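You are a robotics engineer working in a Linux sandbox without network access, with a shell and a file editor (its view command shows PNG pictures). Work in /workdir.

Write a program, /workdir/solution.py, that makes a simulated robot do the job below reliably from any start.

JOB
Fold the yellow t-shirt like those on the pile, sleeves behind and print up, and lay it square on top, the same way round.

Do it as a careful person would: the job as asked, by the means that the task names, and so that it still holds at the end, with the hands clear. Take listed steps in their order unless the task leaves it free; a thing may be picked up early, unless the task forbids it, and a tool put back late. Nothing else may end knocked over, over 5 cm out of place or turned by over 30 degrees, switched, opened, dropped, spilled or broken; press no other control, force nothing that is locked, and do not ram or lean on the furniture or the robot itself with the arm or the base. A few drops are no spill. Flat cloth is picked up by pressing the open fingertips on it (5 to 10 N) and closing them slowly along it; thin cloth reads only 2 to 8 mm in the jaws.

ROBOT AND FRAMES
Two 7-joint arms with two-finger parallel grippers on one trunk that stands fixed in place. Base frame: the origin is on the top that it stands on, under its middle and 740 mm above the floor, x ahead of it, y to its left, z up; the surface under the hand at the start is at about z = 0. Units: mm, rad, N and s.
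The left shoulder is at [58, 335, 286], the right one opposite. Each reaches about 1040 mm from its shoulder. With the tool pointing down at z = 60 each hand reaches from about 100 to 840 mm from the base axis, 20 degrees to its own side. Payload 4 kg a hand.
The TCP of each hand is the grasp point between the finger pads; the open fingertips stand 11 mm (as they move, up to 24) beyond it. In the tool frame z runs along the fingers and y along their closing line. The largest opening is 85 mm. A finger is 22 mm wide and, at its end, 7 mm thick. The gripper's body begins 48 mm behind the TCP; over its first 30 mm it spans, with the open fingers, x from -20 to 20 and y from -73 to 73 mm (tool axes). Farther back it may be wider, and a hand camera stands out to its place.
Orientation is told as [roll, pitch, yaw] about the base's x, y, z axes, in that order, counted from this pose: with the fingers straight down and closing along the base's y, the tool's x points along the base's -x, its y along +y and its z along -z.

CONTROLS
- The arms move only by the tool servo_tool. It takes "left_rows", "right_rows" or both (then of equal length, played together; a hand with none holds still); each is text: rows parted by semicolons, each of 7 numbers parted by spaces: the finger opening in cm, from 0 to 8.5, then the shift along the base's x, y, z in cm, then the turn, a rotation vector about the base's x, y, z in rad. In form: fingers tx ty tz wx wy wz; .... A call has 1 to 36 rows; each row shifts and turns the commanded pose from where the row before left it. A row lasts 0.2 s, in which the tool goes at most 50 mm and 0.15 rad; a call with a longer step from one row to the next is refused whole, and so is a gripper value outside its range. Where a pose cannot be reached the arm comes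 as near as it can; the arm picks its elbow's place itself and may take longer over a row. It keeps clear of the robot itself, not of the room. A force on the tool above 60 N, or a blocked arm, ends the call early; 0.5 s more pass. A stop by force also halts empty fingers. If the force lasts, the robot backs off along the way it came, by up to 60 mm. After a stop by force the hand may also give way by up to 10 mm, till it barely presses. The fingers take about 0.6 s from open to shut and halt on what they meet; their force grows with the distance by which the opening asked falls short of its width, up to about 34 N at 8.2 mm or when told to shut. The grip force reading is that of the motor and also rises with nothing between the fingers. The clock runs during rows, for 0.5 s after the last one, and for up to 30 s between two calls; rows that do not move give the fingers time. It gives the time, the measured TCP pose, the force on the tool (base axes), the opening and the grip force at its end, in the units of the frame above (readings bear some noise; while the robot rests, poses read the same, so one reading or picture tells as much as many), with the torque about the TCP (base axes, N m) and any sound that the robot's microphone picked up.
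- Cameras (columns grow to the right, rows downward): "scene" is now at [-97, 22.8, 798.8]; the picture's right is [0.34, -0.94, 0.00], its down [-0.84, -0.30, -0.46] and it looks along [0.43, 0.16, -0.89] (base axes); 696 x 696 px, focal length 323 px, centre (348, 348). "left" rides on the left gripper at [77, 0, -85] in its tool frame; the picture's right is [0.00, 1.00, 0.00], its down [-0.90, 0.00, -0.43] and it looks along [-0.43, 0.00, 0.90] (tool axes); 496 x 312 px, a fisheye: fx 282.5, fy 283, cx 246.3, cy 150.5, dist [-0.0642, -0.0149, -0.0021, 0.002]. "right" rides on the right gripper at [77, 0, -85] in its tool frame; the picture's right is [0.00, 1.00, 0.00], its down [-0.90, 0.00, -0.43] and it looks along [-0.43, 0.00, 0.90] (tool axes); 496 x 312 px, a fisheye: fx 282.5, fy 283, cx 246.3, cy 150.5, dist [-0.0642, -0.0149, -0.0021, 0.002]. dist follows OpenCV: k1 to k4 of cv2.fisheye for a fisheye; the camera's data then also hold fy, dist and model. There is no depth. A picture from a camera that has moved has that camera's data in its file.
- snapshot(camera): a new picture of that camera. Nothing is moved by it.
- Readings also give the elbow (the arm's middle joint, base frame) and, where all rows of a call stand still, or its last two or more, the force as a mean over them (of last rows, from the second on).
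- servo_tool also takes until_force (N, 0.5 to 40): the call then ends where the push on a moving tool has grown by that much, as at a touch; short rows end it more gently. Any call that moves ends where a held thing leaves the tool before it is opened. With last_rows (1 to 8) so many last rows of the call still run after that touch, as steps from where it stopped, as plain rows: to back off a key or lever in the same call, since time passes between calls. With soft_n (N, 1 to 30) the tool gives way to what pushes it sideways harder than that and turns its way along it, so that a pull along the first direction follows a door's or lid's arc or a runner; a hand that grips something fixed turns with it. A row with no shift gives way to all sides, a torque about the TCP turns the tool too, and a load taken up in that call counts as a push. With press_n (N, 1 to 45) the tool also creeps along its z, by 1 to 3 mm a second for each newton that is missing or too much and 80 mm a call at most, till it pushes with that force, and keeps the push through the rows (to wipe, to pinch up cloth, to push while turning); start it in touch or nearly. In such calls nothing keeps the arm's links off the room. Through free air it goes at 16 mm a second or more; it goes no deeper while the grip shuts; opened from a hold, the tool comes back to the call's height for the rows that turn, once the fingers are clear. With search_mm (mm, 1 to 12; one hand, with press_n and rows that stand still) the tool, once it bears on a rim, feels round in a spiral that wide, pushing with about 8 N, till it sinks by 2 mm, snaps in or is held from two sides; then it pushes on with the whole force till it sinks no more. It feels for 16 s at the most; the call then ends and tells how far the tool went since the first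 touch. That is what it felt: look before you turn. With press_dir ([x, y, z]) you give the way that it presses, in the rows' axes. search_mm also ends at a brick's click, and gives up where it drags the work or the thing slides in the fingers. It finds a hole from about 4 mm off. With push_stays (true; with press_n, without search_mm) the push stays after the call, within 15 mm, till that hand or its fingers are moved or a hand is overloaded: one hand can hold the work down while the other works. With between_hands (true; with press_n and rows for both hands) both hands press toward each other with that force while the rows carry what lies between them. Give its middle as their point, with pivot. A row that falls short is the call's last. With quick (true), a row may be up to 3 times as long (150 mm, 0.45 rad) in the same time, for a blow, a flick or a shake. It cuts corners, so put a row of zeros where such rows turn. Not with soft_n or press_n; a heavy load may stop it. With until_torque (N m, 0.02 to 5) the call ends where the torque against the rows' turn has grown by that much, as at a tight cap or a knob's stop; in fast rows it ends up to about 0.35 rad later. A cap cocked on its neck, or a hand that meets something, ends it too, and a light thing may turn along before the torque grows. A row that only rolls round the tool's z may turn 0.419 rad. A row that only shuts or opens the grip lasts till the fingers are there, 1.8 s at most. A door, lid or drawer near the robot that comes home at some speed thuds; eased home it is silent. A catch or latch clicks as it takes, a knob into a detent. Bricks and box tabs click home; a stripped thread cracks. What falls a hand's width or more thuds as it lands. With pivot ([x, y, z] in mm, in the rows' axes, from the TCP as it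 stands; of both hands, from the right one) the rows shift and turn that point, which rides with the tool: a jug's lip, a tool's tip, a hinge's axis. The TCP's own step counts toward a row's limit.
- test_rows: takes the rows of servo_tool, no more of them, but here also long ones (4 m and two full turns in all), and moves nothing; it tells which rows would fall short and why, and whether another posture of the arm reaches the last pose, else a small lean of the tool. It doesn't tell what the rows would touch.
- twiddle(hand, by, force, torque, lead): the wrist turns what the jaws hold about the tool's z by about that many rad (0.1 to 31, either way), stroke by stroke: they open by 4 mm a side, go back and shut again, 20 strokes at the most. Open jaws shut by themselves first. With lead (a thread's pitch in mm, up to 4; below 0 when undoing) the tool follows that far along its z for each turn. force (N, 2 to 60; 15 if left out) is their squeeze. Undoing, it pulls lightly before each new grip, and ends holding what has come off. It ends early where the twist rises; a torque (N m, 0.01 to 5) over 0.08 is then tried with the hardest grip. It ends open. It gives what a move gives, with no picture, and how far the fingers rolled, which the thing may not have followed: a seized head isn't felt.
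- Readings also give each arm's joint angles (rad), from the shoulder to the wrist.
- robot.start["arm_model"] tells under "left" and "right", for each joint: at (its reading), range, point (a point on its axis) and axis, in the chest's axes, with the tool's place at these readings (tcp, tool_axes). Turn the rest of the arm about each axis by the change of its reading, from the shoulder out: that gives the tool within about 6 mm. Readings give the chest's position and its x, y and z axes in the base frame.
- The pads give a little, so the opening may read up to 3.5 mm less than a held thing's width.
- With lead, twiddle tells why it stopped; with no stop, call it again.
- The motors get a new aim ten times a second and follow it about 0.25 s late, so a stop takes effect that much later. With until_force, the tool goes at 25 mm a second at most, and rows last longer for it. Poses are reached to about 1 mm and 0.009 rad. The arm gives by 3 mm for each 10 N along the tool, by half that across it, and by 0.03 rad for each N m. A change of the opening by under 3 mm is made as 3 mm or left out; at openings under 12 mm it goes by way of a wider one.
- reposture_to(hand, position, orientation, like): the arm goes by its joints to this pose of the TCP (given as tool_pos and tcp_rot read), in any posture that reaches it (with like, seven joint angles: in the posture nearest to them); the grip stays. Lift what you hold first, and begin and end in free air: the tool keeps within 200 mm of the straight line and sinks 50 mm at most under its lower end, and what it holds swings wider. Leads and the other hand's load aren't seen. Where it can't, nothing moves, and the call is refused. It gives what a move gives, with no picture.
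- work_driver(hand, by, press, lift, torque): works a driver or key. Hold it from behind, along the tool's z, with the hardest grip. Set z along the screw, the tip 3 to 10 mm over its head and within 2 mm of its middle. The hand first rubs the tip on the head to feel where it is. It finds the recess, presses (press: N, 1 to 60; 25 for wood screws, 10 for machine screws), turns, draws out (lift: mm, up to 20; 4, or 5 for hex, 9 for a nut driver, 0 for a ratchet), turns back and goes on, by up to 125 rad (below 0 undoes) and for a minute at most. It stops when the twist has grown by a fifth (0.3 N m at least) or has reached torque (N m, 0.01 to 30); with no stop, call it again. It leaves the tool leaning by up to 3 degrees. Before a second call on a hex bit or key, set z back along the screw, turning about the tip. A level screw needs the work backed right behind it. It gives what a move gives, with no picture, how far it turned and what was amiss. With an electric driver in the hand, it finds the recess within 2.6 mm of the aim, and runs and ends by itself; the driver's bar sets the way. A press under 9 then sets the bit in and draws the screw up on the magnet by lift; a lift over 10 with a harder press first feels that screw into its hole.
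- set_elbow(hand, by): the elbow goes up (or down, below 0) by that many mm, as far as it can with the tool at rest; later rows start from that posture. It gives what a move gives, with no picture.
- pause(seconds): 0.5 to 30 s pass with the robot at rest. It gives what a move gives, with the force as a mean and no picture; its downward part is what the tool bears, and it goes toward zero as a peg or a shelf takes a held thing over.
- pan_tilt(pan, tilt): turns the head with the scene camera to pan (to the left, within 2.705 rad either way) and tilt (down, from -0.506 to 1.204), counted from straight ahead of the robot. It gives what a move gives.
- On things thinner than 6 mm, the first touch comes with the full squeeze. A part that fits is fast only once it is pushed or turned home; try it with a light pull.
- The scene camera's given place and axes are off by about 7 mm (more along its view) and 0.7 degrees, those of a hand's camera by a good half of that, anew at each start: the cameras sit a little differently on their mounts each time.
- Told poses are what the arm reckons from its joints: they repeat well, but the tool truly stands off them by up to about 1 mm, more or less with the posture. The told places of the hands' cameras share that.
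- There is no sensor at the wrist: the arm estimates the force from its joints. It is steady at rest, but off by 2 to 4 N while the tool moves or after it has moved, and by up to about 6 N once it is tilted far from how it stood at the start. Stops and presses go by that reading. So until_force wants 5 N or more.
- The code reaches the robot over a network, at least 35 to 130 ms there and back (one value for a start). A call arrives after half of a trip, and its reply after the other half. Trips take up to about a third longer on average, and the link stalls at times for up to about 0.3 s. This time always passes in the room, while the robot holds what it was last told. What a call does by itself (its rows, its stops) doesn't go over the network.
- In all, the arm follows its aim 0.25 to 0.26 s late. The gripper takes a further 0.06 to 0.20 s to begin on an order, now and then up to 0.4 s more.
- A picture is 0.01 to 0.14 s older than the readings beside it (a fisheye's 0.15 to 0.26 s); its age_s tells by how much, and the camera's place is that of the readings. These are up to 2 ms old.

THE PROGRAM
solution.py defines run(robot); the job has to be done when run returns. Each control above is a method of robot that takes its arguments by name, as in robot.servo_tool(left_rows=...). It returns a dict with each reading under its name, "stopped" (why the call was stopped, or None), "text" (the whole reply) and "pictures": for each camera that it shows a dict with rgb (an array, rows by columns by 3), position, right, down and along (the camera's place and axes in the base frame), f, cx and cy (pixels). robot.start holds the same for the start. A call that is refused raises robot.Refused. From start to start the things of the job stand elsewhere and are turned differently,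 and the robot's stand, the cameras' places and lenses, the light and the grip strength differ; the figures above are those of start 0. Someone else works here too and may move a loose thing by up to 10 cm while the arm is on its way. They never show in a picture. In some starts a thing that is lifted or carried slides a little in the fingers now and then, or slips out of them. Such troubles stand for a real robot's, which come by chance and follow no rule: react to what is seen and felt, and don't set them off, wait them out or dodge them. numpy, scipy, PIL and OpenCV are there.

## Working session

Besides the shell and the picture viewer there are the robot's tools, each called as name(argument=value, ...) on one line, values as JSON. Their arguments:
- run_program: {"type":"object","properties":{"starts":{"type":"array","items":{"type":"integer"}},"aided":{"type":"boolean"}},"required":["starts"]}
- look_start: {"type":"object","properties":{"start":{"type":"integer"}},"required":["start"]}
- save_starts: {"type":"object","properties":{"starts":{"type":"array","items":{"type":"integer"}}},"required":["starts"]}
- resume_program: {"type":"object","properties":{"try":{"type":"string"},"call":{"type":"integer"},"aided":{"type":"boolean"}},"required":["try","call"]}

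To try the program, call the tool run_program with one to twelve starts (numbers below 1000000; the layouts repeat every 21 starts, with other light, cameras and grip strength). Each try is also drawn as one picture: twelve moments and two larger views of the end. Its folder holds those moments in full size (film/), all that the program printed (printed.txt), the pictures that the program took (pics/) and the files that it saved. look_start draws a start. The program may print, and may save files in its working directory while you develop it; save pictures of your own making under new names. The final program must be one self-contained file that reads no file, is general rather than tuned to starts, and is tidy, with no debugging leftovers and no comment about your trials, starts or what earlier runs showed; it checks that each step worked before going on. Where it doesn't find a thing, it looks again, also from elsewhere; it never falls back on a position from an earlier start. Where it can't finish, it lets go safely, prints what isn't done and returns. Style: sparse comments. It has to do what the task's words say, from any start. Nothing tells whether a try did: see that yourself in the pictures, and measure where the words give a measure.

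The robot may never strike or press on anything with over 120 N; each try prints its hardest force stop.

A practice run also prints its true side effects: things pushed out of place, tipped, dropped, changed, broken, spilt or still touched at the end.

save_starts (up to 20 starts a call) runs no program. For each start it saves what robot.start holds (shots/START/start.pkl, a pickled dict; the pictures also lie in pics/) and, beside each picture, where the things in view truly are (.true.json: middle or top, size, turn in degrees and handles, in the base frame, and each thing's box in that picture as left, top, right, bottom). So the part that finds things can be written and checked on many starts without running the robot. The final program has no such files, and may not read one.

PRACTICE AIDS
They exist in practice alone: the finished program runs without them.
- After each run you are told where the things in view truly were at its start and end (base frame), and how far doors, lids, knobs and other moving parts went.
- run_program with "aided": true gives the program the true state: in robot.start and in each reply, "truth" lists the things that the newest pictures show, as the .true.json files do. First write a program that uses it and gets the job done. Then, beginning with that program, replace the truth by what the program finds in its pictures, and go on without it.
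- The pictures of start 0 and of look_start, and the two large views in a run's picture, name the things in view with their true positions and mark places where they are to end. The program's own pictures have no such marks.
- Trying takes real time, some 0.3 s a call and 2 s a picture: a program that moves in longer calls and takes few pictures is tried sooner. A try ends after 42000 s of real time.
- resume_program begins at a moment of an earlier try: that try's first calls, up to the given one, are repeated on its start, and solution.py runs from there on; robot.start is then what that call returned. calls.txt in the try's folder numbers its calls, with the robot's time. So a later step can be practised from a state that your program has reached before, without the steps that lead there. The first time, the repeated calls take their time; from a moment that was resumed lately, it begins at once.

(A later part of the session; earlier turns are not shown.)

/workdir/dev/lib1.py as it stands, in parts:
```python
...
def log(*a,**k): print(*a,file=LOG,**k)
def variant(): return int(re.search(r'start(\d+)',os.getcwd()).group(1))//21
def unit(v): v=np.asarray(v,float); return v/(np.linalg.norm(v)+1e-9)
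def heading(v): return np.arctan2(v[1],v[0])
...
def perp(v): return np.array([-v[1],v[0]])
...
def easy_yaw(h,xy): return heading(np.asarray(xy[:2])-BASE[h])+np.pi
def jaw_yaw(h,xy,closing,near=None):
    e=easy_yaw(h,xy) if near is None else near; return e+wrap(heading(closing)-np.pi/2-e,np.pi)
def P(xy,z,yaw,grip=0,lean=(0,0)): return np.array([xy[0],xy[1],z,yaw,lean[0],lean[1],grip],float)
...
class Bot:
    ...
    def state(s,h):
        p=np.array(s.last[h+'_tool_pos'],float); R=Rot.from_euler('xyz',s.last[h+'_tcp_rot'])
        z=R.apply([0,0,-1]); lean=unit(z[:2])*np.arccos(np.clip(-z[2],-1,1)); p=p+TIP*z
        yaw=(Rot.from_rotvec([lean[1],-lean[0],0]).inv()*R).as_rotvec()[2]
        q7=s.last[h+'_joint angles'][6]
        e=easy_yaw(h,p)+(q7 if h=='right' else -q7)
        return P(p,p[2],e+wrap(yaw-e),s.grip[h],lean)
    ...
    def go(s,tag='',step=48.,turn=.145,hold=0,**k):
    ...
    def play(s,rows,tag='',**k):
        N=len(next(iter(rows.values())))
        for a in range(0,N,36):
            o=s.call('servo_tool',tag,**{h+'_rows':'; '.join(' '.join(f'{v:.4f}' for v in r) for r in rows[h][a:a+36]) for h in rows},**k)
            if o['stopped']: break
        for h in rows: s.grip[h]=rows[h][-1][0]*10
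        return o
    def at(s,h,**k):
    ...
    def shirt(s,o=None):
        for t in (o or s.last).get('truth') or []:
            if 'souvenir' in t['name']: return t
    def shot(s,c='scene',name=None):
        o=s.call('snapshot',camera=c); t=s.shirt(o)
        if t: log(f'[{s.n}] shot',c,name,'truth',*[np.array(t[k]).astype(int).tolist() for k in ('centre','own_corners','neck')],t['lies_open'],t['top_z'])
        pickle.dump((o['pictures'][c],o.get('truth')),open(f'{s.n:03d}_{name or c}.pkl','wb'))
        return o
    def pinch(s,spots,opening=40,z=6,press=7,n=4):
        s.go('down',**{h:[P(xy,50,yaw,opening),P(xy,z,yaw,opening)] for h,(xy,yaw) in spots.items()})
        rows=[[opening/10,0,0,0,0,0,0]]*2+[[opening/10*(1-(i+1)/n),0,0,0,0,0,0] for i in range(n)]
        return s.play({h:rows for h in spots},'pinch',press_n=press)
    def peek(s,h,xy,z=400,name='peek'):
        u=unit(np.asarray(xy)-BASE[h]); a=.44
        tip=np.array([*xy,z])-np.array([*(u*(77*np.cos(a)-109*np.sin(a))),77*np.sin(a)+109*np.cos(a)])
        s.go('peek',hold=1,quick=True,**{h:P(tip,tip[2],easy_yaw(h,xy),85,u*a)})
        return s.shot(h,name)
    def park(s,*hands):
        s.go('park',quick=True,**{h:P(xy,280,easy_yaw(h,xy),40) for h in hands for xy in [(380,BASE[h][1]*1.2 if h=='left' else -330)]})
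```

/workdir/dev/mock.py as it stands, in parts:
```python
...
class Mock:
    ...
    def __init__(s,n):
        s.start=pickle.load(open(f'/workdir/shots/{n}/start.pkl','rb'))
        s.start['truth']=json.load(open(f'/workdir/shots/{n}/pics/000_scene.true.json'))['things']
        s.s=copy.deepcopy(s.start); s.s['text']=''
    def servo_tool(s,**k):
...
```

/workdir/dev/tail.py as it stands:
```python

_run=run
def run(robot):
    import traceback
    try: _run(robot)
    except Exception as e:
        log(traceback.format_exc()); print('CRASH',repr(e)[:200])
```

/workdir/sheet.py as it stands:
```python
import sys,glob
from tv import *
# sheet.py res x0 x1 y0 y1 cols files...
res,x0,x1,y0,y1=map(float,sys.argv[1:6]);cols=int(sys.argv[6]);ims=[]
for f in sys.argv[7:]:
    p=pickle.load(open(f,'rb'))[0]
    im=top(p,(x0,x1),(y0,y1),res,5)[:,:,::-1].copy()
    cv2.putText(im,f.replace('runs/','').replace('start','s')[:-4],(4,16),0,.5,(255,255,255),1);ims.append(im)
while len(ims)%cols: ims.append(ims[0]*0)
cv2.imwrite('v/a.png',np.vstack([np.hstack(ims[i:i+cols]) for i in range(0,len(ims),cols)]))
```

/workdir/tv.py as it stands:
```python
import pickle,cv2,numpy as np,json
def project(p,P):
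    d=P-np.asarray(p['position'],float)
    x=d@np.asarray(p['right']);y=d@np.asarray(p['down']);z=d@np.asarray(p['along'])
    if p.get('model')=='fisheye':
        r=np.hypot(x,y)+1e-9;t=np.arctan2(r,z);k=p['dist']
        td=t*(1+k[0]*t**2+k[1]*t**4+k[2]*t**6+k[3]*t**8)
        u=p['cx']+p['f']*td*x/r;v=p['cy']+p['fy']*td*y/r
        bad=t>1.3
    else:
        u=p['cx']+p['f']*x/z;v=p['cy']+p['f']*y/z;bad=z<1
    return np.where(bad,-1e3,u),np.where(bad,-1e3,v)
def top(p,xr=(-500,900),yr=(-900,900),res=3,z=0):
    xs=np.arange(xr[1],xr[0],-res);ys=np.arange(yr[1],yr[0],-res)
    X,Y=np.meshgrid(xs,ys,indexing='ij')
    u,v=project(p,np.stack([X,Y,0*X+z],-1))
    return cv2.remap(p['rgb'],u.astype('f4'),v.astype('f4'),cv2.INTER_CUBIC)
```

run_program(starts=[4,25,46,67], aided=true)

```text
start 4: the program ran to its end; ended at 36 s after 16 calls; force stops 0; side effects: none; picture: runs/006_start4/film.png
truly, at the start (base frame, mm): yellow souvenir t-shirt middle [229.0, 63.0, 26.0], its own corners (two of the hem, then the upper outer ends) [[248.0, 59.0, 1.0], [206.0, 111.0, 1.0], [180.0, 144.0, 5.0], [305.0, -1.0, 1.0]], the middle of its top edge [213.0, 177.0, 1.0], 24% lying open; folded yellow t-shirt middle [258.0, -252.0, 31.0], turned -88.0 degrees; cord bracelet bundle middle [570.0, -310.0, 17.0], turned -84.0 degrees; folded yellow t-shirt middle [257.0, -260.0, 10.0], turned -91.0 degrees; cord bracelet bundle middle [570.0, -470.0, 17.0], turned -98.0 degrees
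truly, at the end (base frame, mm): yellow souvenir t-shirt middle [532.0, 167.0, 12.0], its own corners (two of the hem, then the upper outer ends) [[348.0, 119.0, 4.0], [478.0, 305.0, 7.0], [564.0, 330.0, 19.0], [572.0, -51.0, 1.0]], the middle of its top edge [517.0, 157.0, 2.0], 44% lying open

start 25: the program ran to its end; ended at 36 s after 16 calls; force stops 0; side effects: none; picture: runs/006_start25/film.png
truly, at the start (base frame, mm): yellow souvenir t-shirt middle [229.0, 63.0, 26.0], its own corners (two of the hem, then the upper outer ends) [[248.0, 59.0, 1.0], [206.0, 111.0, 1.0], [180.0, 144.0, 5.0], [305.0, -1.0, 1.0]], the middle of its top edge [213.0, 177.0, 1.0], 24% lying open; folded yellow t-shirt middle [258.0, -252.0, 31.0], turned -88.0 degrees; cord bracelet bundle middle [570.0, -310.0, 17.0], turned -84.0 degrees; folded yellow t-shirt middle [257.0, -260.0, 10.0], turned -91.0 degrees
truly, at the end (base frame, mm): yellow souvenir t-shirt middle [470.0, 125.0, 7.0], its own corners (two of the hem, then the upper outer ends) [[278.0, -32.0, 2.0], [282.0, 277.0, 2.0], [566.0, 353.0, 12.0], [568.0, -54.0, 1.0]], the middle of its top edge [464.0, 125.0, 2.0], 69% lying open

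start 46: the program ran to its end; ended at 40 s after 16 calls; force stops 0; side effects: none; picture: runs/006_start46/film.png
truly, at the start (base frame, mm): yellow souvenir t-shirt middle [229.0, 63.0, 26.0], its own corners (two of the hem, then the upper outer ends) [[248.0, 59.0, 1.0], [206.0, 111.0, 1.0], [180.0, 144.0, 5.0], [305.0, -1.0, 1.0]], the middle of its top edge [213.0, 177.0, 1.0], 24% lying open; folded yellow t-shirt middle [258.0, -252.0, 31.0], turned -88.0 degrees; cord bracelet bundle middle [570.0, -310.0, 17.0], turned -84.0 degrees; folded yellow t-shirt middle [257.0, -260.0, 10.0], turned -91.0 degrees
truly, at the end (base frame, mm): yellow souvenir t-shirt middle [477.0, 124.0, 6.0], its own corners (two of the hem, then the upper outer ends) [[296.0, -54.0, 4.0], [259.0, 254.0, 2.0], [565.0, 367.0, 4.0], [568.0, -71.0, 1.0]], the middle of its top edge [506.0, 142.0, 2.0], 74% lying open

start 67: the program ran to its end; ended at 41 s after 16 calls; force stops 0; side effects: none; picture: runs/006_start67/film.png
truly, at the start (base frame, mm): yellow souvenir t-shirt middle [229.0, 63.0, 26.0], its own corners (two of the hem, then the upper outer ends) [[248.0, 59.0, 1.0], [206.0, 111.0, 1.0], [180.0, 144.0, 5.0], [305.0, -1.0, 1.0]], the middle of its top edge [213.0, 177.0, 1.0], 24% lying open; folded yellow t-shirt middle [258.0, -252.0, 31.0], turned -88.0 degrees; cord bracelet bundle middle [570.0, -310.0, 17.0], turned -84.0 degrees; folded yellow t-shirt middle [257.0, -260.0, 10.0], turned -91.0 degrees; cord bracelet bundle middle [570.0, -470.0, 17.0], turned -98.0 degrees
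truly, at the end (base frame, mm): yellow souvenir t-shirt middle [536.0, 151.0, 10.0], its own corners (two of the hem, then the upper outer ends) [[347.0, 105.0, 4.0], [496.0, 364.0, 9.0], [582.0, 349.0, 17.0], [570.0, -67.0, 1.0]], the middle of its top edge [514.0, 140.0, 2.0], 52% lying open
```

```bash
cd /workdir; cut -c1-230 runs/006_start4/log.txt; grep -h 'SHORT\|pinch\|!!' runs/006_start{25,46,67}/log.txt | cut -c1-200; python3 sheet.py 1.3 80 660 -200 460 2 runs/006_start*/*peek.pkl
```

```text
[1] servo_tool t=3.2 (3) | l: [399.9 450.  299.8] q7 0.2 w40.3 F[-0.4, -0.8, -0.8] g0.1 | r: [317.5  -2.2 120.5] q7 0.8 w40.3 F[0.6, 0.9, 1.5] g0.1
[2] down t=4.3 (6) | r: [318.5  -3.1   6.4] q7 0.7 w40.3 F[-0.2, 1.1, 2.1] g0.1
[3] pinch t=7.7 (45) | r: [318.6  -2.7   4.5] q7 0.7 w4.8 F[1.0, 0.6, 7.7] g28.1
[4] lift t=10.6 (86) | r: [199.5  98.7 467.2] q7 0.5 w4.4 F[-0.6, 0.5, -1.0] g27.4
[5] lay t=14.2 (143) | r: [570.5  30.7   9.7] q7 1.1 w4.4 F[-0.7, 1.8, 1.3] g28.0
[6] shot scene None truth [372, 95, 15] [[377, 66, 2], [156, 96, 2], [228, 163, 5], [568, 40, 6]] [416, 130, 2] 0.44 50.0
[7] servo_tool t=16.8 (191) | l: [242.6 157.2 119.6] q7 0.9 w40.3 F[-0.2, -1.4, -0.8] g0.1
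[8] down t=17.9 (209) | l: [241.2 156.6   8.1] q7 1.2 w40.3 F[0.0, -1.3, -0.1] g0.1
[9] pinch t=21.3 (268) | l: [241.2 155.8   3.7] q7 1.2 w4.4 F[0.2, 0.1, 7.5] g27.6
[10] lift t=24.9 (324) | l: [330.2 320.1 417.6] q7 1.4 w4.0 F[-2.1, -2.8, -2.1] g27.5 | r: [329.3 -59.7 419.6] q7 1.1 w4.4 F[1.1, 1.0, -0.3] g27.7
[11] shot scene None truth [330, 166, 382] [[317, 127, 206], [284, 317, 353], [328, 330, 414], [327, -50, 416]] [363, 149, 335] 0.17 447.0
[12] lay t=30.5 (394) | l: [569.2 320.5 119.6] q7 2.0 w39.9 F[0.0, -1.5, -0.6] g0.0 | r: [570.7 -60.  120.2] q7 1.3 w40.3 F[0.3, 0.6, 0.0] g0.1
[13] park t=33.5 (398) | l: [380.4 395.6 280.3] q7 0.4 w40.3 F[0.0, -1.5, -0.1] g0.1 | r: [ 381.2 -329.1  279.9] q7 0.0 w40.3 F[0.6, -0.5, 0.8] g0.1
[14] shot scene None truth [532, 167, 12] [[348, 119, 4], [478, 305, 7], [564, 330, 19], [572, -51, 1]] [517, 157, 2] 0.44 47.0
[15] peek t=36.0 (402) | r: [365.7  99.6 388.3] q7 -0.1 w85.3 F[-0.2, 1.6, 0.1] g0.1
[16] shot right peek truth [532, 167, 12] [[348, 119, 4], [478, 305, 7], [564, 330, 19], [572, -51, 1]] [517, 157, 2] 0.44 47.0
[3] pinch t=8.8 (58) | r: [318.3  -2.1   3.6] q7 0.7 w5.2 F[0.9, -0.3, 7.3] g21.9
[9] pinch t=21.9 (251) | l: [224.4 157.    2.7] q7 -0.6 w4.8 F[1.7, -1.9, 6.1] g14.0
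[3] pinch t=7.4 (45) | r: [318.9  -1.3   4.7] q7 0.8 w4.4 F[-1.2, 1.4, 5.7] g31.4
[9] pinch t=24.8 (306) | l: [222.7 167.6   2.7] q7 1.1 w3.6 F[1.4, -1.9, 5.6] g20.8
[3] pinch t=11.4 (108) | r: [317.1  -2.7   4.2] q7 0.7 w5.9 F[-0.8, -1.7, 6.7] g11.0
[9] pinch t=26.1 (324) | l: [223.4 161.5   4.6] q7 -0.1 w4.8 F[-0.6, -0.9, 6.5] g23.8
```

View /workdir/v/a.png

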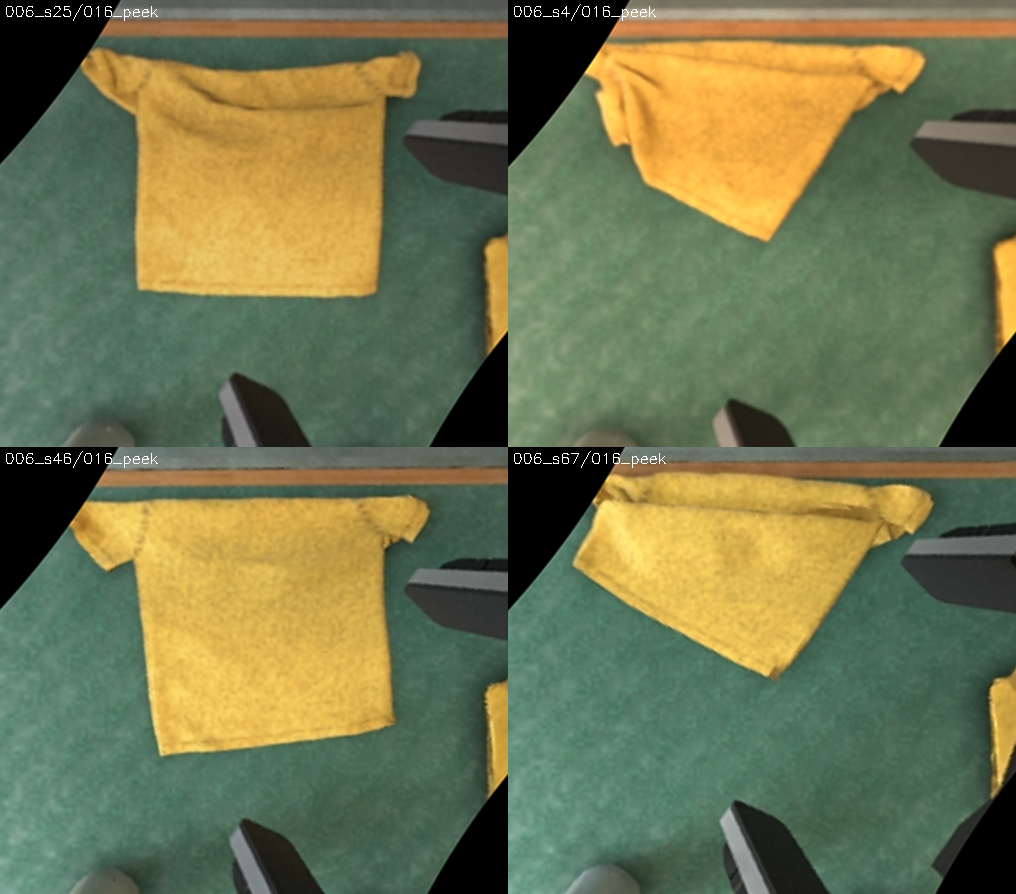

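```bash
cd /workdir; cat > dev/e4.py <<'E'
def run(robot):
    b=Bot(robot); v=variant()%4; log(time.time())
    t=b.shirt(b.shot()); R,L=[np.array(c[:2]) for c in t['own_corners'][:2]]
    e=unit(L-R); up=-perp(e)
    L=L-e*14+up*16; R=R+e*14+up*16
    yl=jaw_yaw('left',L,e); yr=jaw_yaw('right',R,e)
    b.go(left=P(L,100,yl,40),right=P(R,100,yr,40),quick=True)
    b.pinch({'left':(L,yl),'right':(R,yr)})
    D=np.linalg.norm(L-R)+8; c=100; d=heading(e)-np.pi/2; yl-=d; yr-=d
    def both(tag,path,**k): b.go(tag,left=[P((x,c+D/2),z,yl,g) for x,z,g in path],right=[P((x,c-D/2),z,yr,g) for x,z,g in path],**k)
    both('lift',[(330,200,0),(350,470,0)],hold=2)
    b.shot()
    if v==1: both('lay',[(540,430,0),(540,380,0),(200,30,0),(160,10,0),(160,10,40),(160,120,40)])
    else: both('lay',[(180,430,0),(180,380,0),(530,30,0),(580,10,0),(580,10,40),(580,120,40)])
    b.park('left','right')
    b.shot()
    b.peek('right',(380,120),520); log(time.time())
E
cat dev/lib1.py dev/e4.py dev/tail.py > solution.py; python3 dev/mock.py 4 2 | cut -c1-150
```

```text
[11] shot right peek truth [229, 63, 26] [[248, 59, 1], [206, 111, 1], [180, 144, 5], [305, -1, 1]] [213, 177, 1] 0.24 73.0
1798937789.599696
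```

resume_program(try="006_start46", call=14, aided=true)

```text
start 46: the program ran to its end; ended at 63 s after 11 calls; force stops 0; side effects: none; picture: runs/007_start46/film.png
truly, at the start (base frame, mm): yellow souvenir t-shirt middle [229.0, 63.0, 26.0], its own corners (two of the hem, then the upper outer ends) [[248.0, 59.0, 1.0], [206.0, 111.0, 1.0], [180.0, 144.0, 5.0], [305.0, -1.0, 1.0]], the middle of its top edge [213.0, 177.0, 1.0], 24% lying open; folded yellow t-shirt middle [258.0, -252.0, 31.0], turned -88.0 degrees; cord bracelet bundle middle [570.0, -310.0, 17.0], turned -84.0 degrees; folded yellow t-shirt middle [257.0, -260.0, 10.0], turned -91.0 degrees
truly, at the end (base frame, mm): yellow souvenir t-shirt middle [415.0, 100.0, 4.0], its own corners (two of the hem, then the upper outer ends) [[561.0, -57.0, 12.0], [569.0, 242.0, 14.0], [312.0, 339.0, 11.0], [309.0, -121.0, 2.0]], the middle of its top edge [226.0, 105.0, 2.0], 89% lying open
```

resume_program(try="006_start25", call=14, aided=true)

```text
start 25: the program ran to its end; ended at 56 s after 11 calls; force stops 0; side effects: none; picture: runs/008_start25/film.png
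truly, at the start (base frame, mm): yellow souvenir t-shirt middle [229.0, 63.0, 26.0], its own corners (two of the hem, then the upper outer ends) [[248.0, 59.0, 1.0], [206.0, 111.0, 1.0], [180.0, 144.0, 5.0], [305.0, -1.0, 1.0]], the middle of its top edge [213.0, 177.0, 1.0], 24% lying open; folded yellow t-shirt middle [258.0, -252.0, 31.0], turned -88.0 degrees; cord bracelet bundle middle [570.0, -310.0, 17.0], turned -84.0 degrees; folded yellow t-shirt middle [257.0, -260.0, 10.0], turned -91.0 degrees
truly, at the end (base frame, mm): yellow souvenir t-shirt middle [363.0, 104.0, 5.0], its own corners (two of the hem, then the upper outer ends) [[145.0, -60.0, 2.0], [139.0, 250.0, 10.0], [442.0, 269.0, 1.0], [460.0, -61.0, 1.0]], the middle of its top edge [560.0, 111.0, 2.0], 92% lying open
```

```bash
cd /workdir; ls runs; cut -c1-230 runs/00[78]*/log.txt;  python3 sheet.py 1 80 660 -200 420 2 runs/00[78]*/*peek.pkl
```

```text
002_start4
003_start25
003_start4
003_start46
003_start67
004_start25
004_start4
004_start46
004_start67
005_start25
005_start4
005_start46
006_start25
006_start4
006_start46
006_start67
007_start46
008_start25
1798938164.6527858
[1] shot scene None truth [477, 124, 6] [[296, -54, 4], [259, 254, 2], [565, 367, 4], [568, -71, 1]] [506, 142, 2] 0.74 28.0
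[2] servo_tool t=39.6 (341) | l: [277.5 241.4 100.6] q7 0.4 w40.4 F[0.7, 0.3, -0.3] g0.0 | r: [310.1 -38.5 100.4] q7 -0.8 w40.4 F[-0.6, -0.4, 0.0] g0.0
[3] down t=41.5 (349) | l: [276.6 242.    5.8] q7 0.8 w40.4 F[0.6, -1.4, -0.7] g0.0 | r: [309.5 -38.    5.5] q7 -0.9 w40.4 F[-0.5, 0.9, 0.7] g0.1
[4] pinch t=49.3 (426) | l: [277.  240.9   2.7] q7 0.8 w3.6 F[2.6, -3.2, 6.3] g8.5 | r: [310.  -35.8   2.1] q7 -0.9 w3.6 F[-0.8, 2.4, 7.0] g14.7
[5] lift t=52.5 (461) | l: [348.6 245.9 467.6] q7 0.1 w3.2 F[0.2, -3.1, -0.6] g8.3 | r: [349.  -46.8 467.3] q7 -0.8 w3.2 F[0.0, 2.4, -0.8] g13.6
[6] shot scene None truth [375, 100, 279] [[333, -48, 469], [340, 247, 465], [357, 259, 147], [343, -91, 156]] [400, 107, 88] 0.19 480.0
[7] lay t=58.6 (519) | l: [579.4 245.7 120.2] q7 0.5 w40.4 F[-3.7, -0.7, -1.9] g0.1 | r: [578.7 -45.6 118.9] q7 -0.5 w40.4 F[-5.4, -0.8, -3.4] g0.1
[8] park t=60.8 (522) | l: [380.7 396.6 280.2] q7 0.5 w40.4 F[0.3, -0.1, 0.3] g0.0 | r: [ 381.6 -329.   281.9] q7 0.0 w40.4 F[0.8, 1.5, 0.6] g0.0
[9] shot scene None truth [415, 100, 4] [[561, -57, 12], [569, 242, 14], [312, 339, 11], [309, -121, 2]] [226, 105, 2] 0.89 23.0
[10] peek t=63.4 (524) | r: [366.5 100.  388.1] q7 -0.1 w85.2 F[-0.6, -0.6, 1.5] g0.1
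[11] shot right peek truth [415, 100, 4] [[561, -57, 12], [569, 242, 14], [312, 339, 11], [309, -121, 2]] [226, 105, 2] 0.89 23.0
1798938351.6376066
1798938663.6878862
[1] shot scene None truth [470, 125, 7] [[278, -32, 2], [282, 277, 2], [566, 353, 12], [568, -54, 1]] [464, 125, 2] 0.69 36.0
[2] servo_tool t=35.6 (285) | l: [298.6 262.5 100.4] q7 -0.0 w40.0 F[1.3, 0.2, -0.9] g0.1 | r: [294.9 -19.4 100.2] q7 -1.1 w40.4 F[2.5, -0.3, -0.6] g0.0
[3] down t=37.7 (291) | l: [297.4 263.4   6.2] q7 0.4 w40.0 F[1.3, -0.8, 0.2] g0.1 | r: [293.8 -17.2   6.1] q7 -1.1 w40.4 F[2.7, 1.3, 1.2] g0.1
[4] pinch t=41.5 (316) | l: [297.3 261.4   2.4] q7 0.4 w3.6 F[1.0, -3.9, 7.6] g21.8 | r: [294.6 -14.5   1.8] q7 -1.1 w3.1 F[1.9, 3.6, 7.2] g21.7
[5] lift t=44.8 (338) | l: [349.  244.4 467. ] q7 -0.3 w3.6 F[2.0, -4.9, -2.2] g21.7 | r: [348.1 -45.9 466.5] q7 -0.8 w3.6 F[1.7, 4.6, 1.1] g21.4
[6] shot scene None truth [374, 105, 284] [[332, -47, 466], [333, 246, 466], [345, 259, 149], [353, -62, 158]] [383, 110, 93] 0.18 487.0
[7] lay t=50.9 (376) | l: [160.9 246.9 120.6] q7 -0.6 w39.6 F[0.6, -0.1, -0.3] g0.1 | r: [160.8 -45.9 120.3] q7 -1.3 w40.4 F[2.0, -0.7, -0.1] g0.1
[8] park t=53.2 (378) | l: [380.7 395.7 280. ] q7 0.1 w39.6 F[0.0, -0.6, 0.3] g0.1 | r: [ 379.7 -330.4  280.4] q7 0.0 w40.4 F[1.1, 1.0, -0.8] g0.1
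[9] shot scene None truth [363, 104, 5] [[145, -60, 2], [139, 250, 10], [442, 269, 1], [460, -61, 1]] [560, 111, 2] 0.92 27.0
[10] peek t=55.4 (381) | r: [366.6 101.9 388.6] q7 -0.0 w85.2 F[0.8, 1.1, -0.3] g0.0
[11] shot right peek truth [363, 104, 5] [[145, -60, 2], [139, 250, 10], [442, 269, 1], [460, -61, 1]] [560, 111, 2] 0.92 27.0
1798938763.0643268
```

View /workdir/v/a.png

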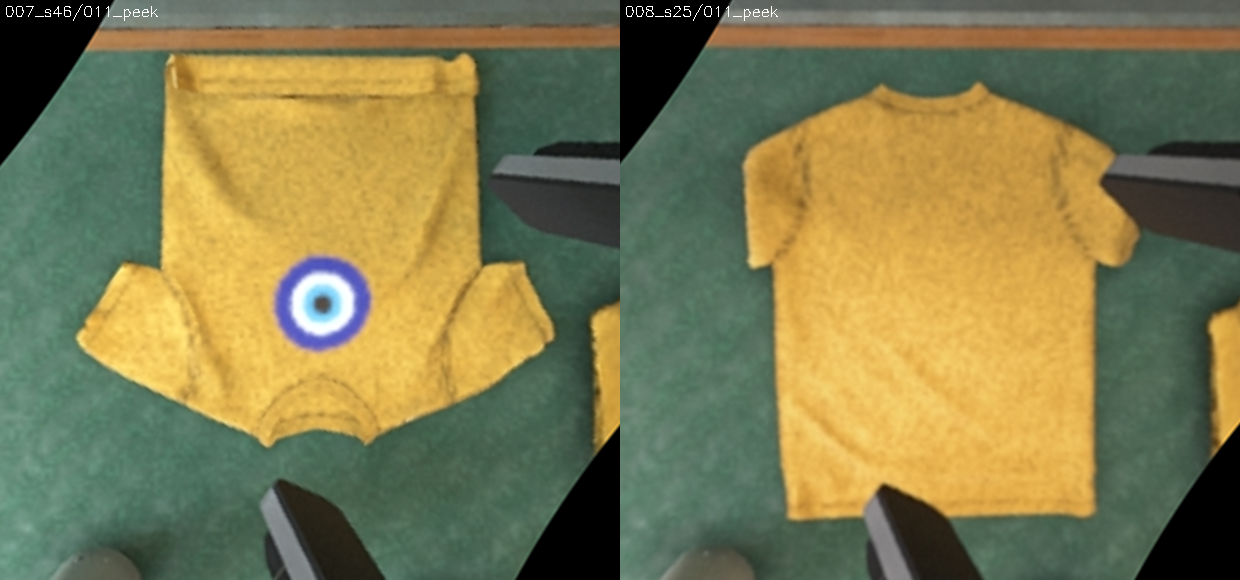

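```bash
cd /workdir
cat > dev/e5.py <<'E'
def nip(b,h,edge,out,depth=28,opening=36,z=6,asym=True):
    out=unit(out); c=edge-out*(depth-opening/2); yaw=jaw_yaw(h,c,out)
    b.go('over',quick=True,**{h:[b.at(h,z=max(120,b.state(h)[2])),P(c,100,yaw,opening)]})
    b.go('down',**{h:P(c,z,yaw,opening)})
    n=4; d=-out*opening/2/n/10*asym
    b.play({h:[[opening/10,0,0,0,0,0,0]]*2+[[opening/10*(1-(i+1)/n),*d,0,0,0,0] for i in range(n)]},'pinch',press_n=7)
    return b.state(h)
def fold(b,h,edge,out,line,z_end=10,tilt=.5,flat=.8,**k):
    out=unit(out); s=nip(b,h,edge,out,**k); p=s[:2]; r=(p-line)@out; c=p-out*r
    W=[P(c+out*r*np.cos(a),4+flat*r*np.sin(a)+(z_end-4)*a/np.pi,s[3],0,out*tilt*a/np.pi) for a in np.linspace(0,np.pi,7)[1:]]
    e=W[-1]
    W+=[P(e[:2]-out*8,z_end+6,s[3],25,e[4:6]),P(e[:2]-out*45,z_end+25,s[3],25,e[4:6]),P(e[:2]-out*55,120,s[3],25,e[4:6]*.5)]
    b.go('fold',**{h:W})
def run(robot):
    b=Bot(robot)
    t=b.shirt(b.shot()); R,L=[np.array(c[:2]) for c in t['own_corners'][:2]]
    o=(L+R)/2; V=unit(np.array(t['neck'][:2])-o); U=perp(V)
    W=lambda u,v:o+U*u+V*v
    def look(): b.peek('right',W(0,200),500); b.park('right')
    fold(b,'right',W(-195,320),-U,W(-92,0)); look()
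    fold(b,'right',W(-155,25),-U,W(-92,0)); look()
    fold(b,'left',W(190,320),U,W(92,0)); b.park('left'); look()
    fold(b,'left',W(155,25),U,W(92,0)); b.park('left'); look()
    fold(b,'right',W(0,0),-V,W(0,212),z_end=22); look()
E
cat dev/lib1.py dev/e5.py dev/tail.py > solution.py; python3 dev/mock.py 4 2 | cut -c1-150
```

```text
RuntimeError: left cannot reach [ 71.8 340.6 126.8]

CRASH RuntimeError('left cannot reach [ 71.8 340.6 126.8]')
```

resume_program(try="008_start25", call=23, aided=true)

```text
start 25: the program ran to its end; ended at 122 s after 38 calls; force stops 0; side effects: none; picture: runs/009_start25/film.png
truly, at the start (base frame, mm): yellow souvenir t-shirt middle [229.0, 63.0, 26.0], its own corners (two of the hem, then the upper outer ends) [[248.0, 59.0, 1.0], [206.0, 111.0, 1.0], [180.0, 144.0, 5.0], [305.0, -1.0, 1.0]], the middle of its top edge [213.0, 177.0, 1.0], 24% lying open; folded yellow t-shirt middle [258.0, -252.0, 31.0], turned -88.0 degrees; cord bracelet bundle middle [570.0, -310.0, 17.0], turned -84.0 degrees; folded yellow t-shirt middle [257.0, -260.0, 10.0], turned -91.0 degrees
truly, at the end (base frame, mm): yellow souvenir t-shirt middle [444.0, 104.0, 15.0], its own corners (two of the hem, then the upper outer ends) [[518.0, 71.0, 9.0], [508.0, 143.0, 27.0], [491.0, 167.0, 11.0], [463.0, 44.0, 21.0]], the middle of its top edge [562.0, 102.0, 2.0], 28% lying open; folded yellow t-shirt middle [258.0, -252.0, 31.0], turned -88.0 degrees; folded yellow t-shirt middle [257.0, -260.0, 10.0], turned -91.0 degrees; cord bracelet bundle middle [570.0, -310.0, 17.0], turned -84.0 degrees; cord bracelet bundle middle [570.0, -470.0, 17.0], turned -98.0 degrees
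```

```bash
cd /workdir; tail -4 runs/008*/calls.txt; grep -v 'park\|peek\|over' runs/009*/log.txt | cut -c1-200;  python3 sheet.py 1 100 620 -150 350 3 runs/009*/*peek.pkl
```

```text
22 53.2 s servo_tool
23 53.3 s snapshot
24 55.4 s servo_tool
25 55.5 s snapshot
[1] shot scene None truth [363, 104, 5] [[145, -60, 2], [139, 250, 10], [442, 269, 1], [460, -61, 1]] [560, 111, 2] 0.92 27.0
[3] down t=57.7 (133) | r: [469.  -77.4   6.7] q7 -0.4 w36.4 F[2.1, -0.6, 1.3] g0.1
[4] pinch t=59.7 (150) | r: [468.7 -59.4   4.3] q7 -0.4 w3.1 F[1.7, 0.0, 4.8] g22.2
[5] fold t=63.2 (176) | r: [460.1 145.1 116. ] q7 -0.8 w25.2 F[2.0, 1.7, 2.3] g0.1
[10] down t=71.0 (185) | r: [172.4 -49.3   6. ] q7 -1.2 w36.4 F[2.4, -0.3, 0.8] g0.1
[11] pinch t=72.8 (199) | r: [171.5 -31.9   2.2] q7 -1.2 w2.9 F[2.6, -1.4, 5.3] g21.6
[12] fold t=75.5 (217) | r: [166.4  95.4 117.6] q7 -1.3 w24.8 F[1.1, 0.9, 0.6] g0.0
[17] down t=82.0 (226) | l: [454.7 286.7   6.5] q7 0.6 w35.5 F[0.9, 0.2, -1.2] g0.1
[18] pinch t=83.8 (243) | l: [456.8 269.9   5.2] q7 0.6 w4.0 F[1.0, 2.1, 7.5] g7.7
[19] fold t=87.2 (266) | l: [464.1  72.4 116.1] q7 -0.2 w24.8 F[1.1, -0.7, 0.3] g0.0
[25] down t=97.0 (279) | l: [161.8 240.    7.9] q7 -0.3 w36.8 F[2.4, -1.4, 5.6] g1.5
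[26] pinch t=98.9 (291) | l: [160.6 225.2   6.1] q7 -0.4 w2.9 F[1.7, 2.6, 11.1] g3.6
[27] fold t=102.2 (308) | l: [164.9  94.6 116.6] q7 -1.0 w24.8 F[-0.5, -0.4, -0.3] g0.1
[33] down t=111.9 (320) | r: [152.5  94.8   6.6] q7 -0.3 w36.4 F[2.0, 1.5, 0.0] g0.0
[34] pinch t=113.8 (336) | r: [169.3  96.8   1.7] q7 -0.3 w4.0 F[0.6, 0.6, 5.2] g17.1
[35] fold t=117.8 (373) | r: [492.7 109.   96.7] q7 0.7 w4.0 F[2.7, -1.5, -0.1] g22.2
     !! ['the right forearm leant on something, up to 145 N', 'hardest press of base, trunk or arm so far: 120 N', 'stops so far: 1', 'stopped in row 13 (right hand): the arm was blocked (forearm on s
     SHORT right 103 wanted [593.3 113.  120.    4.7  -0.2  -0.   25. ] [0.518, 1.25, -0.749, 0.506, 0.412, 1.73, 0.74]
     !! ['hardest press of base, trunk or arm so far: 120 N', 'stops so far: 1']
     !! ['hardest press of base, trunk or arm so far: 120 N', 'stops so far: 1']
```

View /workdir/v/a.png

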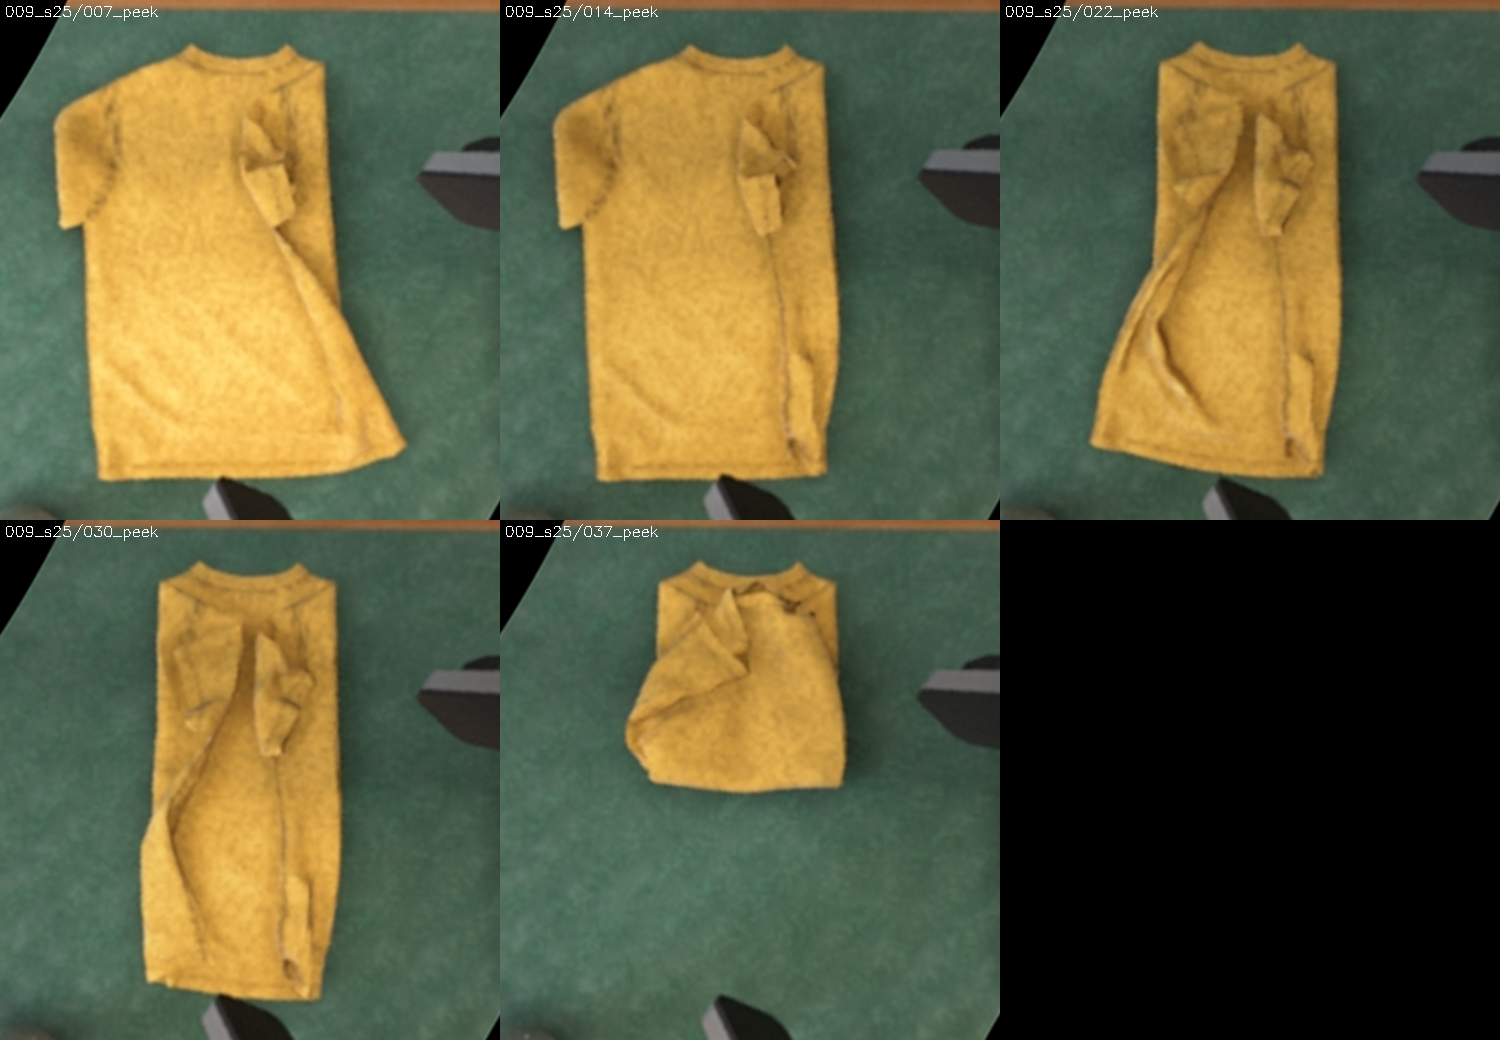

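```bash
cd /workdir
cat > dev/e6.py <<'E'
def nip(b,spots,depth=28,opening=36,z=7,press=7):
    over={};down={};rows={}
    for h,(edge,out,lean,near) in spots.items():
        out=unit(out); c=edge-out*(depth-opening/2); yaw=jaw_yaw(h,c,out,near)
        over[h]=[b.at(h,z=max(120,b.state(h)[2])),P(c,100,yaw,opening,lean)]
        down[h]=P(c,z,yaw,opening,lean)
        n=4; d=-out*opening/2/n/10
        rows[h]=[[opening/10,0,0,0,0,0,0]]*2+[[opening/10*(1-(i+1)/n),*d,0,0,0,0] for i in range(n)]
    b.go('over',quick=True,**over); b.go('down',**down); b.play(rows,'pinch',press_n=press)
def fold(b,edges,out,line,z_end=10,tilt=.3,flat=.8,leans={},**k):
    out=unit(out); nip(b,{h:(e,out,leans.get(h,(0,0)),None) for h,e in edges.items()},**k); ways={}
    for h in edges:
        s=b.state(h); p=s[:2]; r=(p-line)@out; c=p-out*r; l=np.array(leans.get(h,(0,0)))
        W=[P(c+out*r*np.cos(a),4+flat*r*np.sin(a)+(z_end-4)*a/np.pi,s[3],0,l+out*tilt*a/np.pi) for a in np.linspace(0,np.pi,7)[1:]]
        e=W[-1]
        W+=[P(e[:2]-out*8,z_end+4,s[3],25,e[4:6]),P(e[:2]-out*35,z_end+15,s[3],25,e[4:6]),P(e[:2]-out*40,120,s[3],25,l)]
        ways[h]=W
    b.go('fold',**ways)
def run(robot):
    b=Bot(robot)
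    t=b.shirt(b.shot()); R,L=[np.array(c[:2]) for c in t['own_corners'][:2]]
    o=(L+R)/2; V=unit(np.array(t['neck'][:2])-o); U=perp(V)
    W=lambda u,v:o+U*u+V*v
    def look(): b.park('left','right'); b.peek('right',W(0,200),500); b.park('right')
    fold(b,{'right':W(-195,320),'left':W(-155,25)},-U,W(-94,0)); look()
    fold(b,{'right':W(190,320),'left':W(155,25)},U,W(94,0)); look()
    fold(b,{'right':W(-68,0),'left':W(68,0)},-V,W(0,208),z_end=24,tilt=0,leans={'left':-U*.3,'right':U*.3}); look()
    e=W(0,203)
    nip(b,{'left':(e,-V,(0,0),None)},opening=44,depth=30,z=10)
    y=b.state('left')[3]; y2=y-heading(V)+.035+(np.pi if y<easy_yaw('left',(250,-250)) else -np.pi)
    b.go('lift',left=[b.at('left',dxy=V*30,z=100),b.at('left',dxy=V*60,z=330)],hold=2)
    b.shot()
    b.go('carry',left=[P((375,-250),330,y2)],right=P((420,-520),300,easy_yaw('right',(420,-520)),40),turn=.145,hold=2)
    b.shot()
    b.go('lay',left=[P((390,-248),250,y2),P((330,-250),150,y2),P((220,-254),75,y2),P((165,-256),55,y2),P((160,-256),55,y2,25),P((150,-256),70,y2,25),P((200,-200),200,y2,25)])
    b.park('left'); b.peek('left',(258,-252),350,'pile')
E
cat dev/lib1.py dev/e6.py dev/tail.py > solution.py; python3 - <<'E'
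s=open('/workdir/dev/mock.py').read()
s=s.replace("        s.s=copy.deepcopy","        if os.environ.get('TRUTH'): s.start['truth']=pickle.load(open(os.environ['TRUTH'],'rb'))[1]\n        s.s=copy.deepcopy")
open('/workdir/dev/mock.py','w').write(s)
E
TRUTH=/workdir/runs/009_start25/001_scene.pkl python3 dev/mock.py 4 8 | cut -c1-150
```

```text
[29] lift t=44.7 (0) | l: [434.8 106.2 330. ] q7 0.8 w4.5 F[0.0, 0.0, 0.0] g25
[30] shot scene None truth [363, 104, 5] [[145, -60, 2], [139, 250, 10], [442, 269, 1], [460, -61, 1]] [560, 111, 2] 0.92 27.0
[31] carry t=50.2 (0) | l: [ 375.  -250.1  330. ] q7 -2.8 w4.5 F[0.0, 0.0, 0.0] g25 | r: [ 420. -520.  300.] q7 -0.2 w40.0 F[0.0, 0.0, 0.0] g0.1
[32] shot scene None truth [363, 104, 5] [[145, -60, 2], [139, 250, 10], [442, 269, 1], [460, -61, 1]] [560, 111, 2] 0.92 27.0
[33] lay t=53.9 (0) | l: [ 200. -200.  200.] q7 -3.1 w25.0 F[0.0, 0.0, 0.0] g0.1
[34] park t=55.8 (0) | l: [380. 396. 280.] q7 -0.1 w40.0 F[0.0, 0.0, 0.0] g0.1
[35] peek t=57.9 (0) | l: [ 250.5 -230.   218.6] q7 -0.2 w85.0 F[0.0, 0.0, 0.0] g0.1
[36] shot left pile truth [363, 104, 5] [[145, -60, 2], [139, 250, 10], [442, 269, 1], [460, -61, 1]] [560, 111, 2] 0.92 27.0
```

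```bash
cd /workdir; python3 - <<'E'
s=open('dev/e6.py').read()
s=s.replace("nip(b,{'left':(e,-V,(0,0),None)}","nip(b,{'left':(e,-V,(0,0),easy_yaw('left',e)+2.2)}").replace('(420,-520)','(430,-450)').replace("y2=y-heading(V)+.035+(np.pi if y<easy_yaw('left',(250,-250)) else -np.pi)","y2=y-heading(V)+.035-np.pi")
open('dev/e6.py','w').write(s)
E
cat dev/lib1.py dev/e6.py dev/tail.py > solution.py; TRUTH=/workdir/runs/009_start25/001_scene.pkl python3 dev/mock.py 4 10 | cut -c1-100
```

```text
[27] down t=40.7 (0) | l: [352.8 103.1  10. ] q7 -2.4 w44.0 F[0.0, 0.0, 0.0] g0.1
[28] pinch t=42.4 (0) | l: [374.8 103.9  10. ] q7 -2.4 w4.5 F[0.0, 0.0, 0.0] g25
[29] lift t=44.7 (0) | l: [434.8 106.2 330. ] q7 -2.3 w4.5 F[0.0, 0.0, 0.0] g25
[30] shot scene None truth [363, 104, 5] [[145, -60, 2], [139, 250, 10], [442, 269, 1], [460, -61, 1
[31] carry t=50.2 (0) | l: [ 375.  -250.1  330. ] q7 0.3 w4.5 F[0.0, 0.0, 0.0] g25 | r: [ 429.9 -450
[32] shot scene None truth [363, 104, 5] [[145, -60, 2], [139, 250, 10], [442, 269, 1], [460, -61, 1
[33] lay t=53.9 (0) | l: [ 200. -200.  200.] q7 0.1 w25.0 F[0.0, 0.0, 0.0] g0.1
[34] park t=55.8 (0) | l: [380. 396. 280.] q7 -0.2 w40.0 F[0.0, 0.0, 0.0] g0.1
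[35] peek t=57.9 (0) | l: [ 250.5 -230.   218.6] q7 -0.2 w85.0 F[0.0, 0.0, 0.0] g0.1
[36] shot left pile truth [363, 104, 5] [[145, -60, 2], [139, 250, 10], [442, 269, 1], [460, -61, 1]
```

resume_program(try="008_start25", call=23, aided=true)

```text
start 25: the program ran to its end; ended at 128 s after 36 calls; force stops 0; side effects: none; picture: runs/010_start25/film.png
truly, at the start (base frame, mm): yellow souvenir t-shirt middle [229.0, 63.0, 26.0], its own corners (two of the hem, then the upper outer ends) [[248.0, 59.0, 1.0], [206.0, 111.0, 1.0], [180.0, 144.0, 5.0], [305.0, -1.0, 1.0]], the middle of its top edge [213.0, 177.0, 1.0], 24% lying open; folded yellow t-shirt middle [258.0, -252.0, 31.0], turned -88.0 degrees; cord bracelet bundle middle [570.0, -310.0, 17.0], turned -84.0 degrees; folded yellow t-shirt middle [257.0, -260.0, 10.0], turned -91.0 degrees
truly, at the end (base frame, mm): yellow souvenir t-shirt middle [287.0, -233.0, 57.0], its own corners (two of the hem, then the upper outer ends) [[339.0, -214.0, 43.0], [261.0, -280.0, 43.0], [354.0, -361.0, 20.0], [370.0, -157.0, 8.0]], the middle of its top edge [364.0, -208.0, 57.0], 28% lying open; folded yellow t-shirt middle [258.0, -252.0, 31.0], turned -88.0 degrees; folded yellow t-shirt middle [257.0, -260.0, 10.0], turned -91.0 degrees; cord bracelet bundle middle [570.0, -470.0, 17.0], turned -98.0 degrees; cord bracelet bundle middle [570.0, -310.0, 17.0], turned -84.0 degrees
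```

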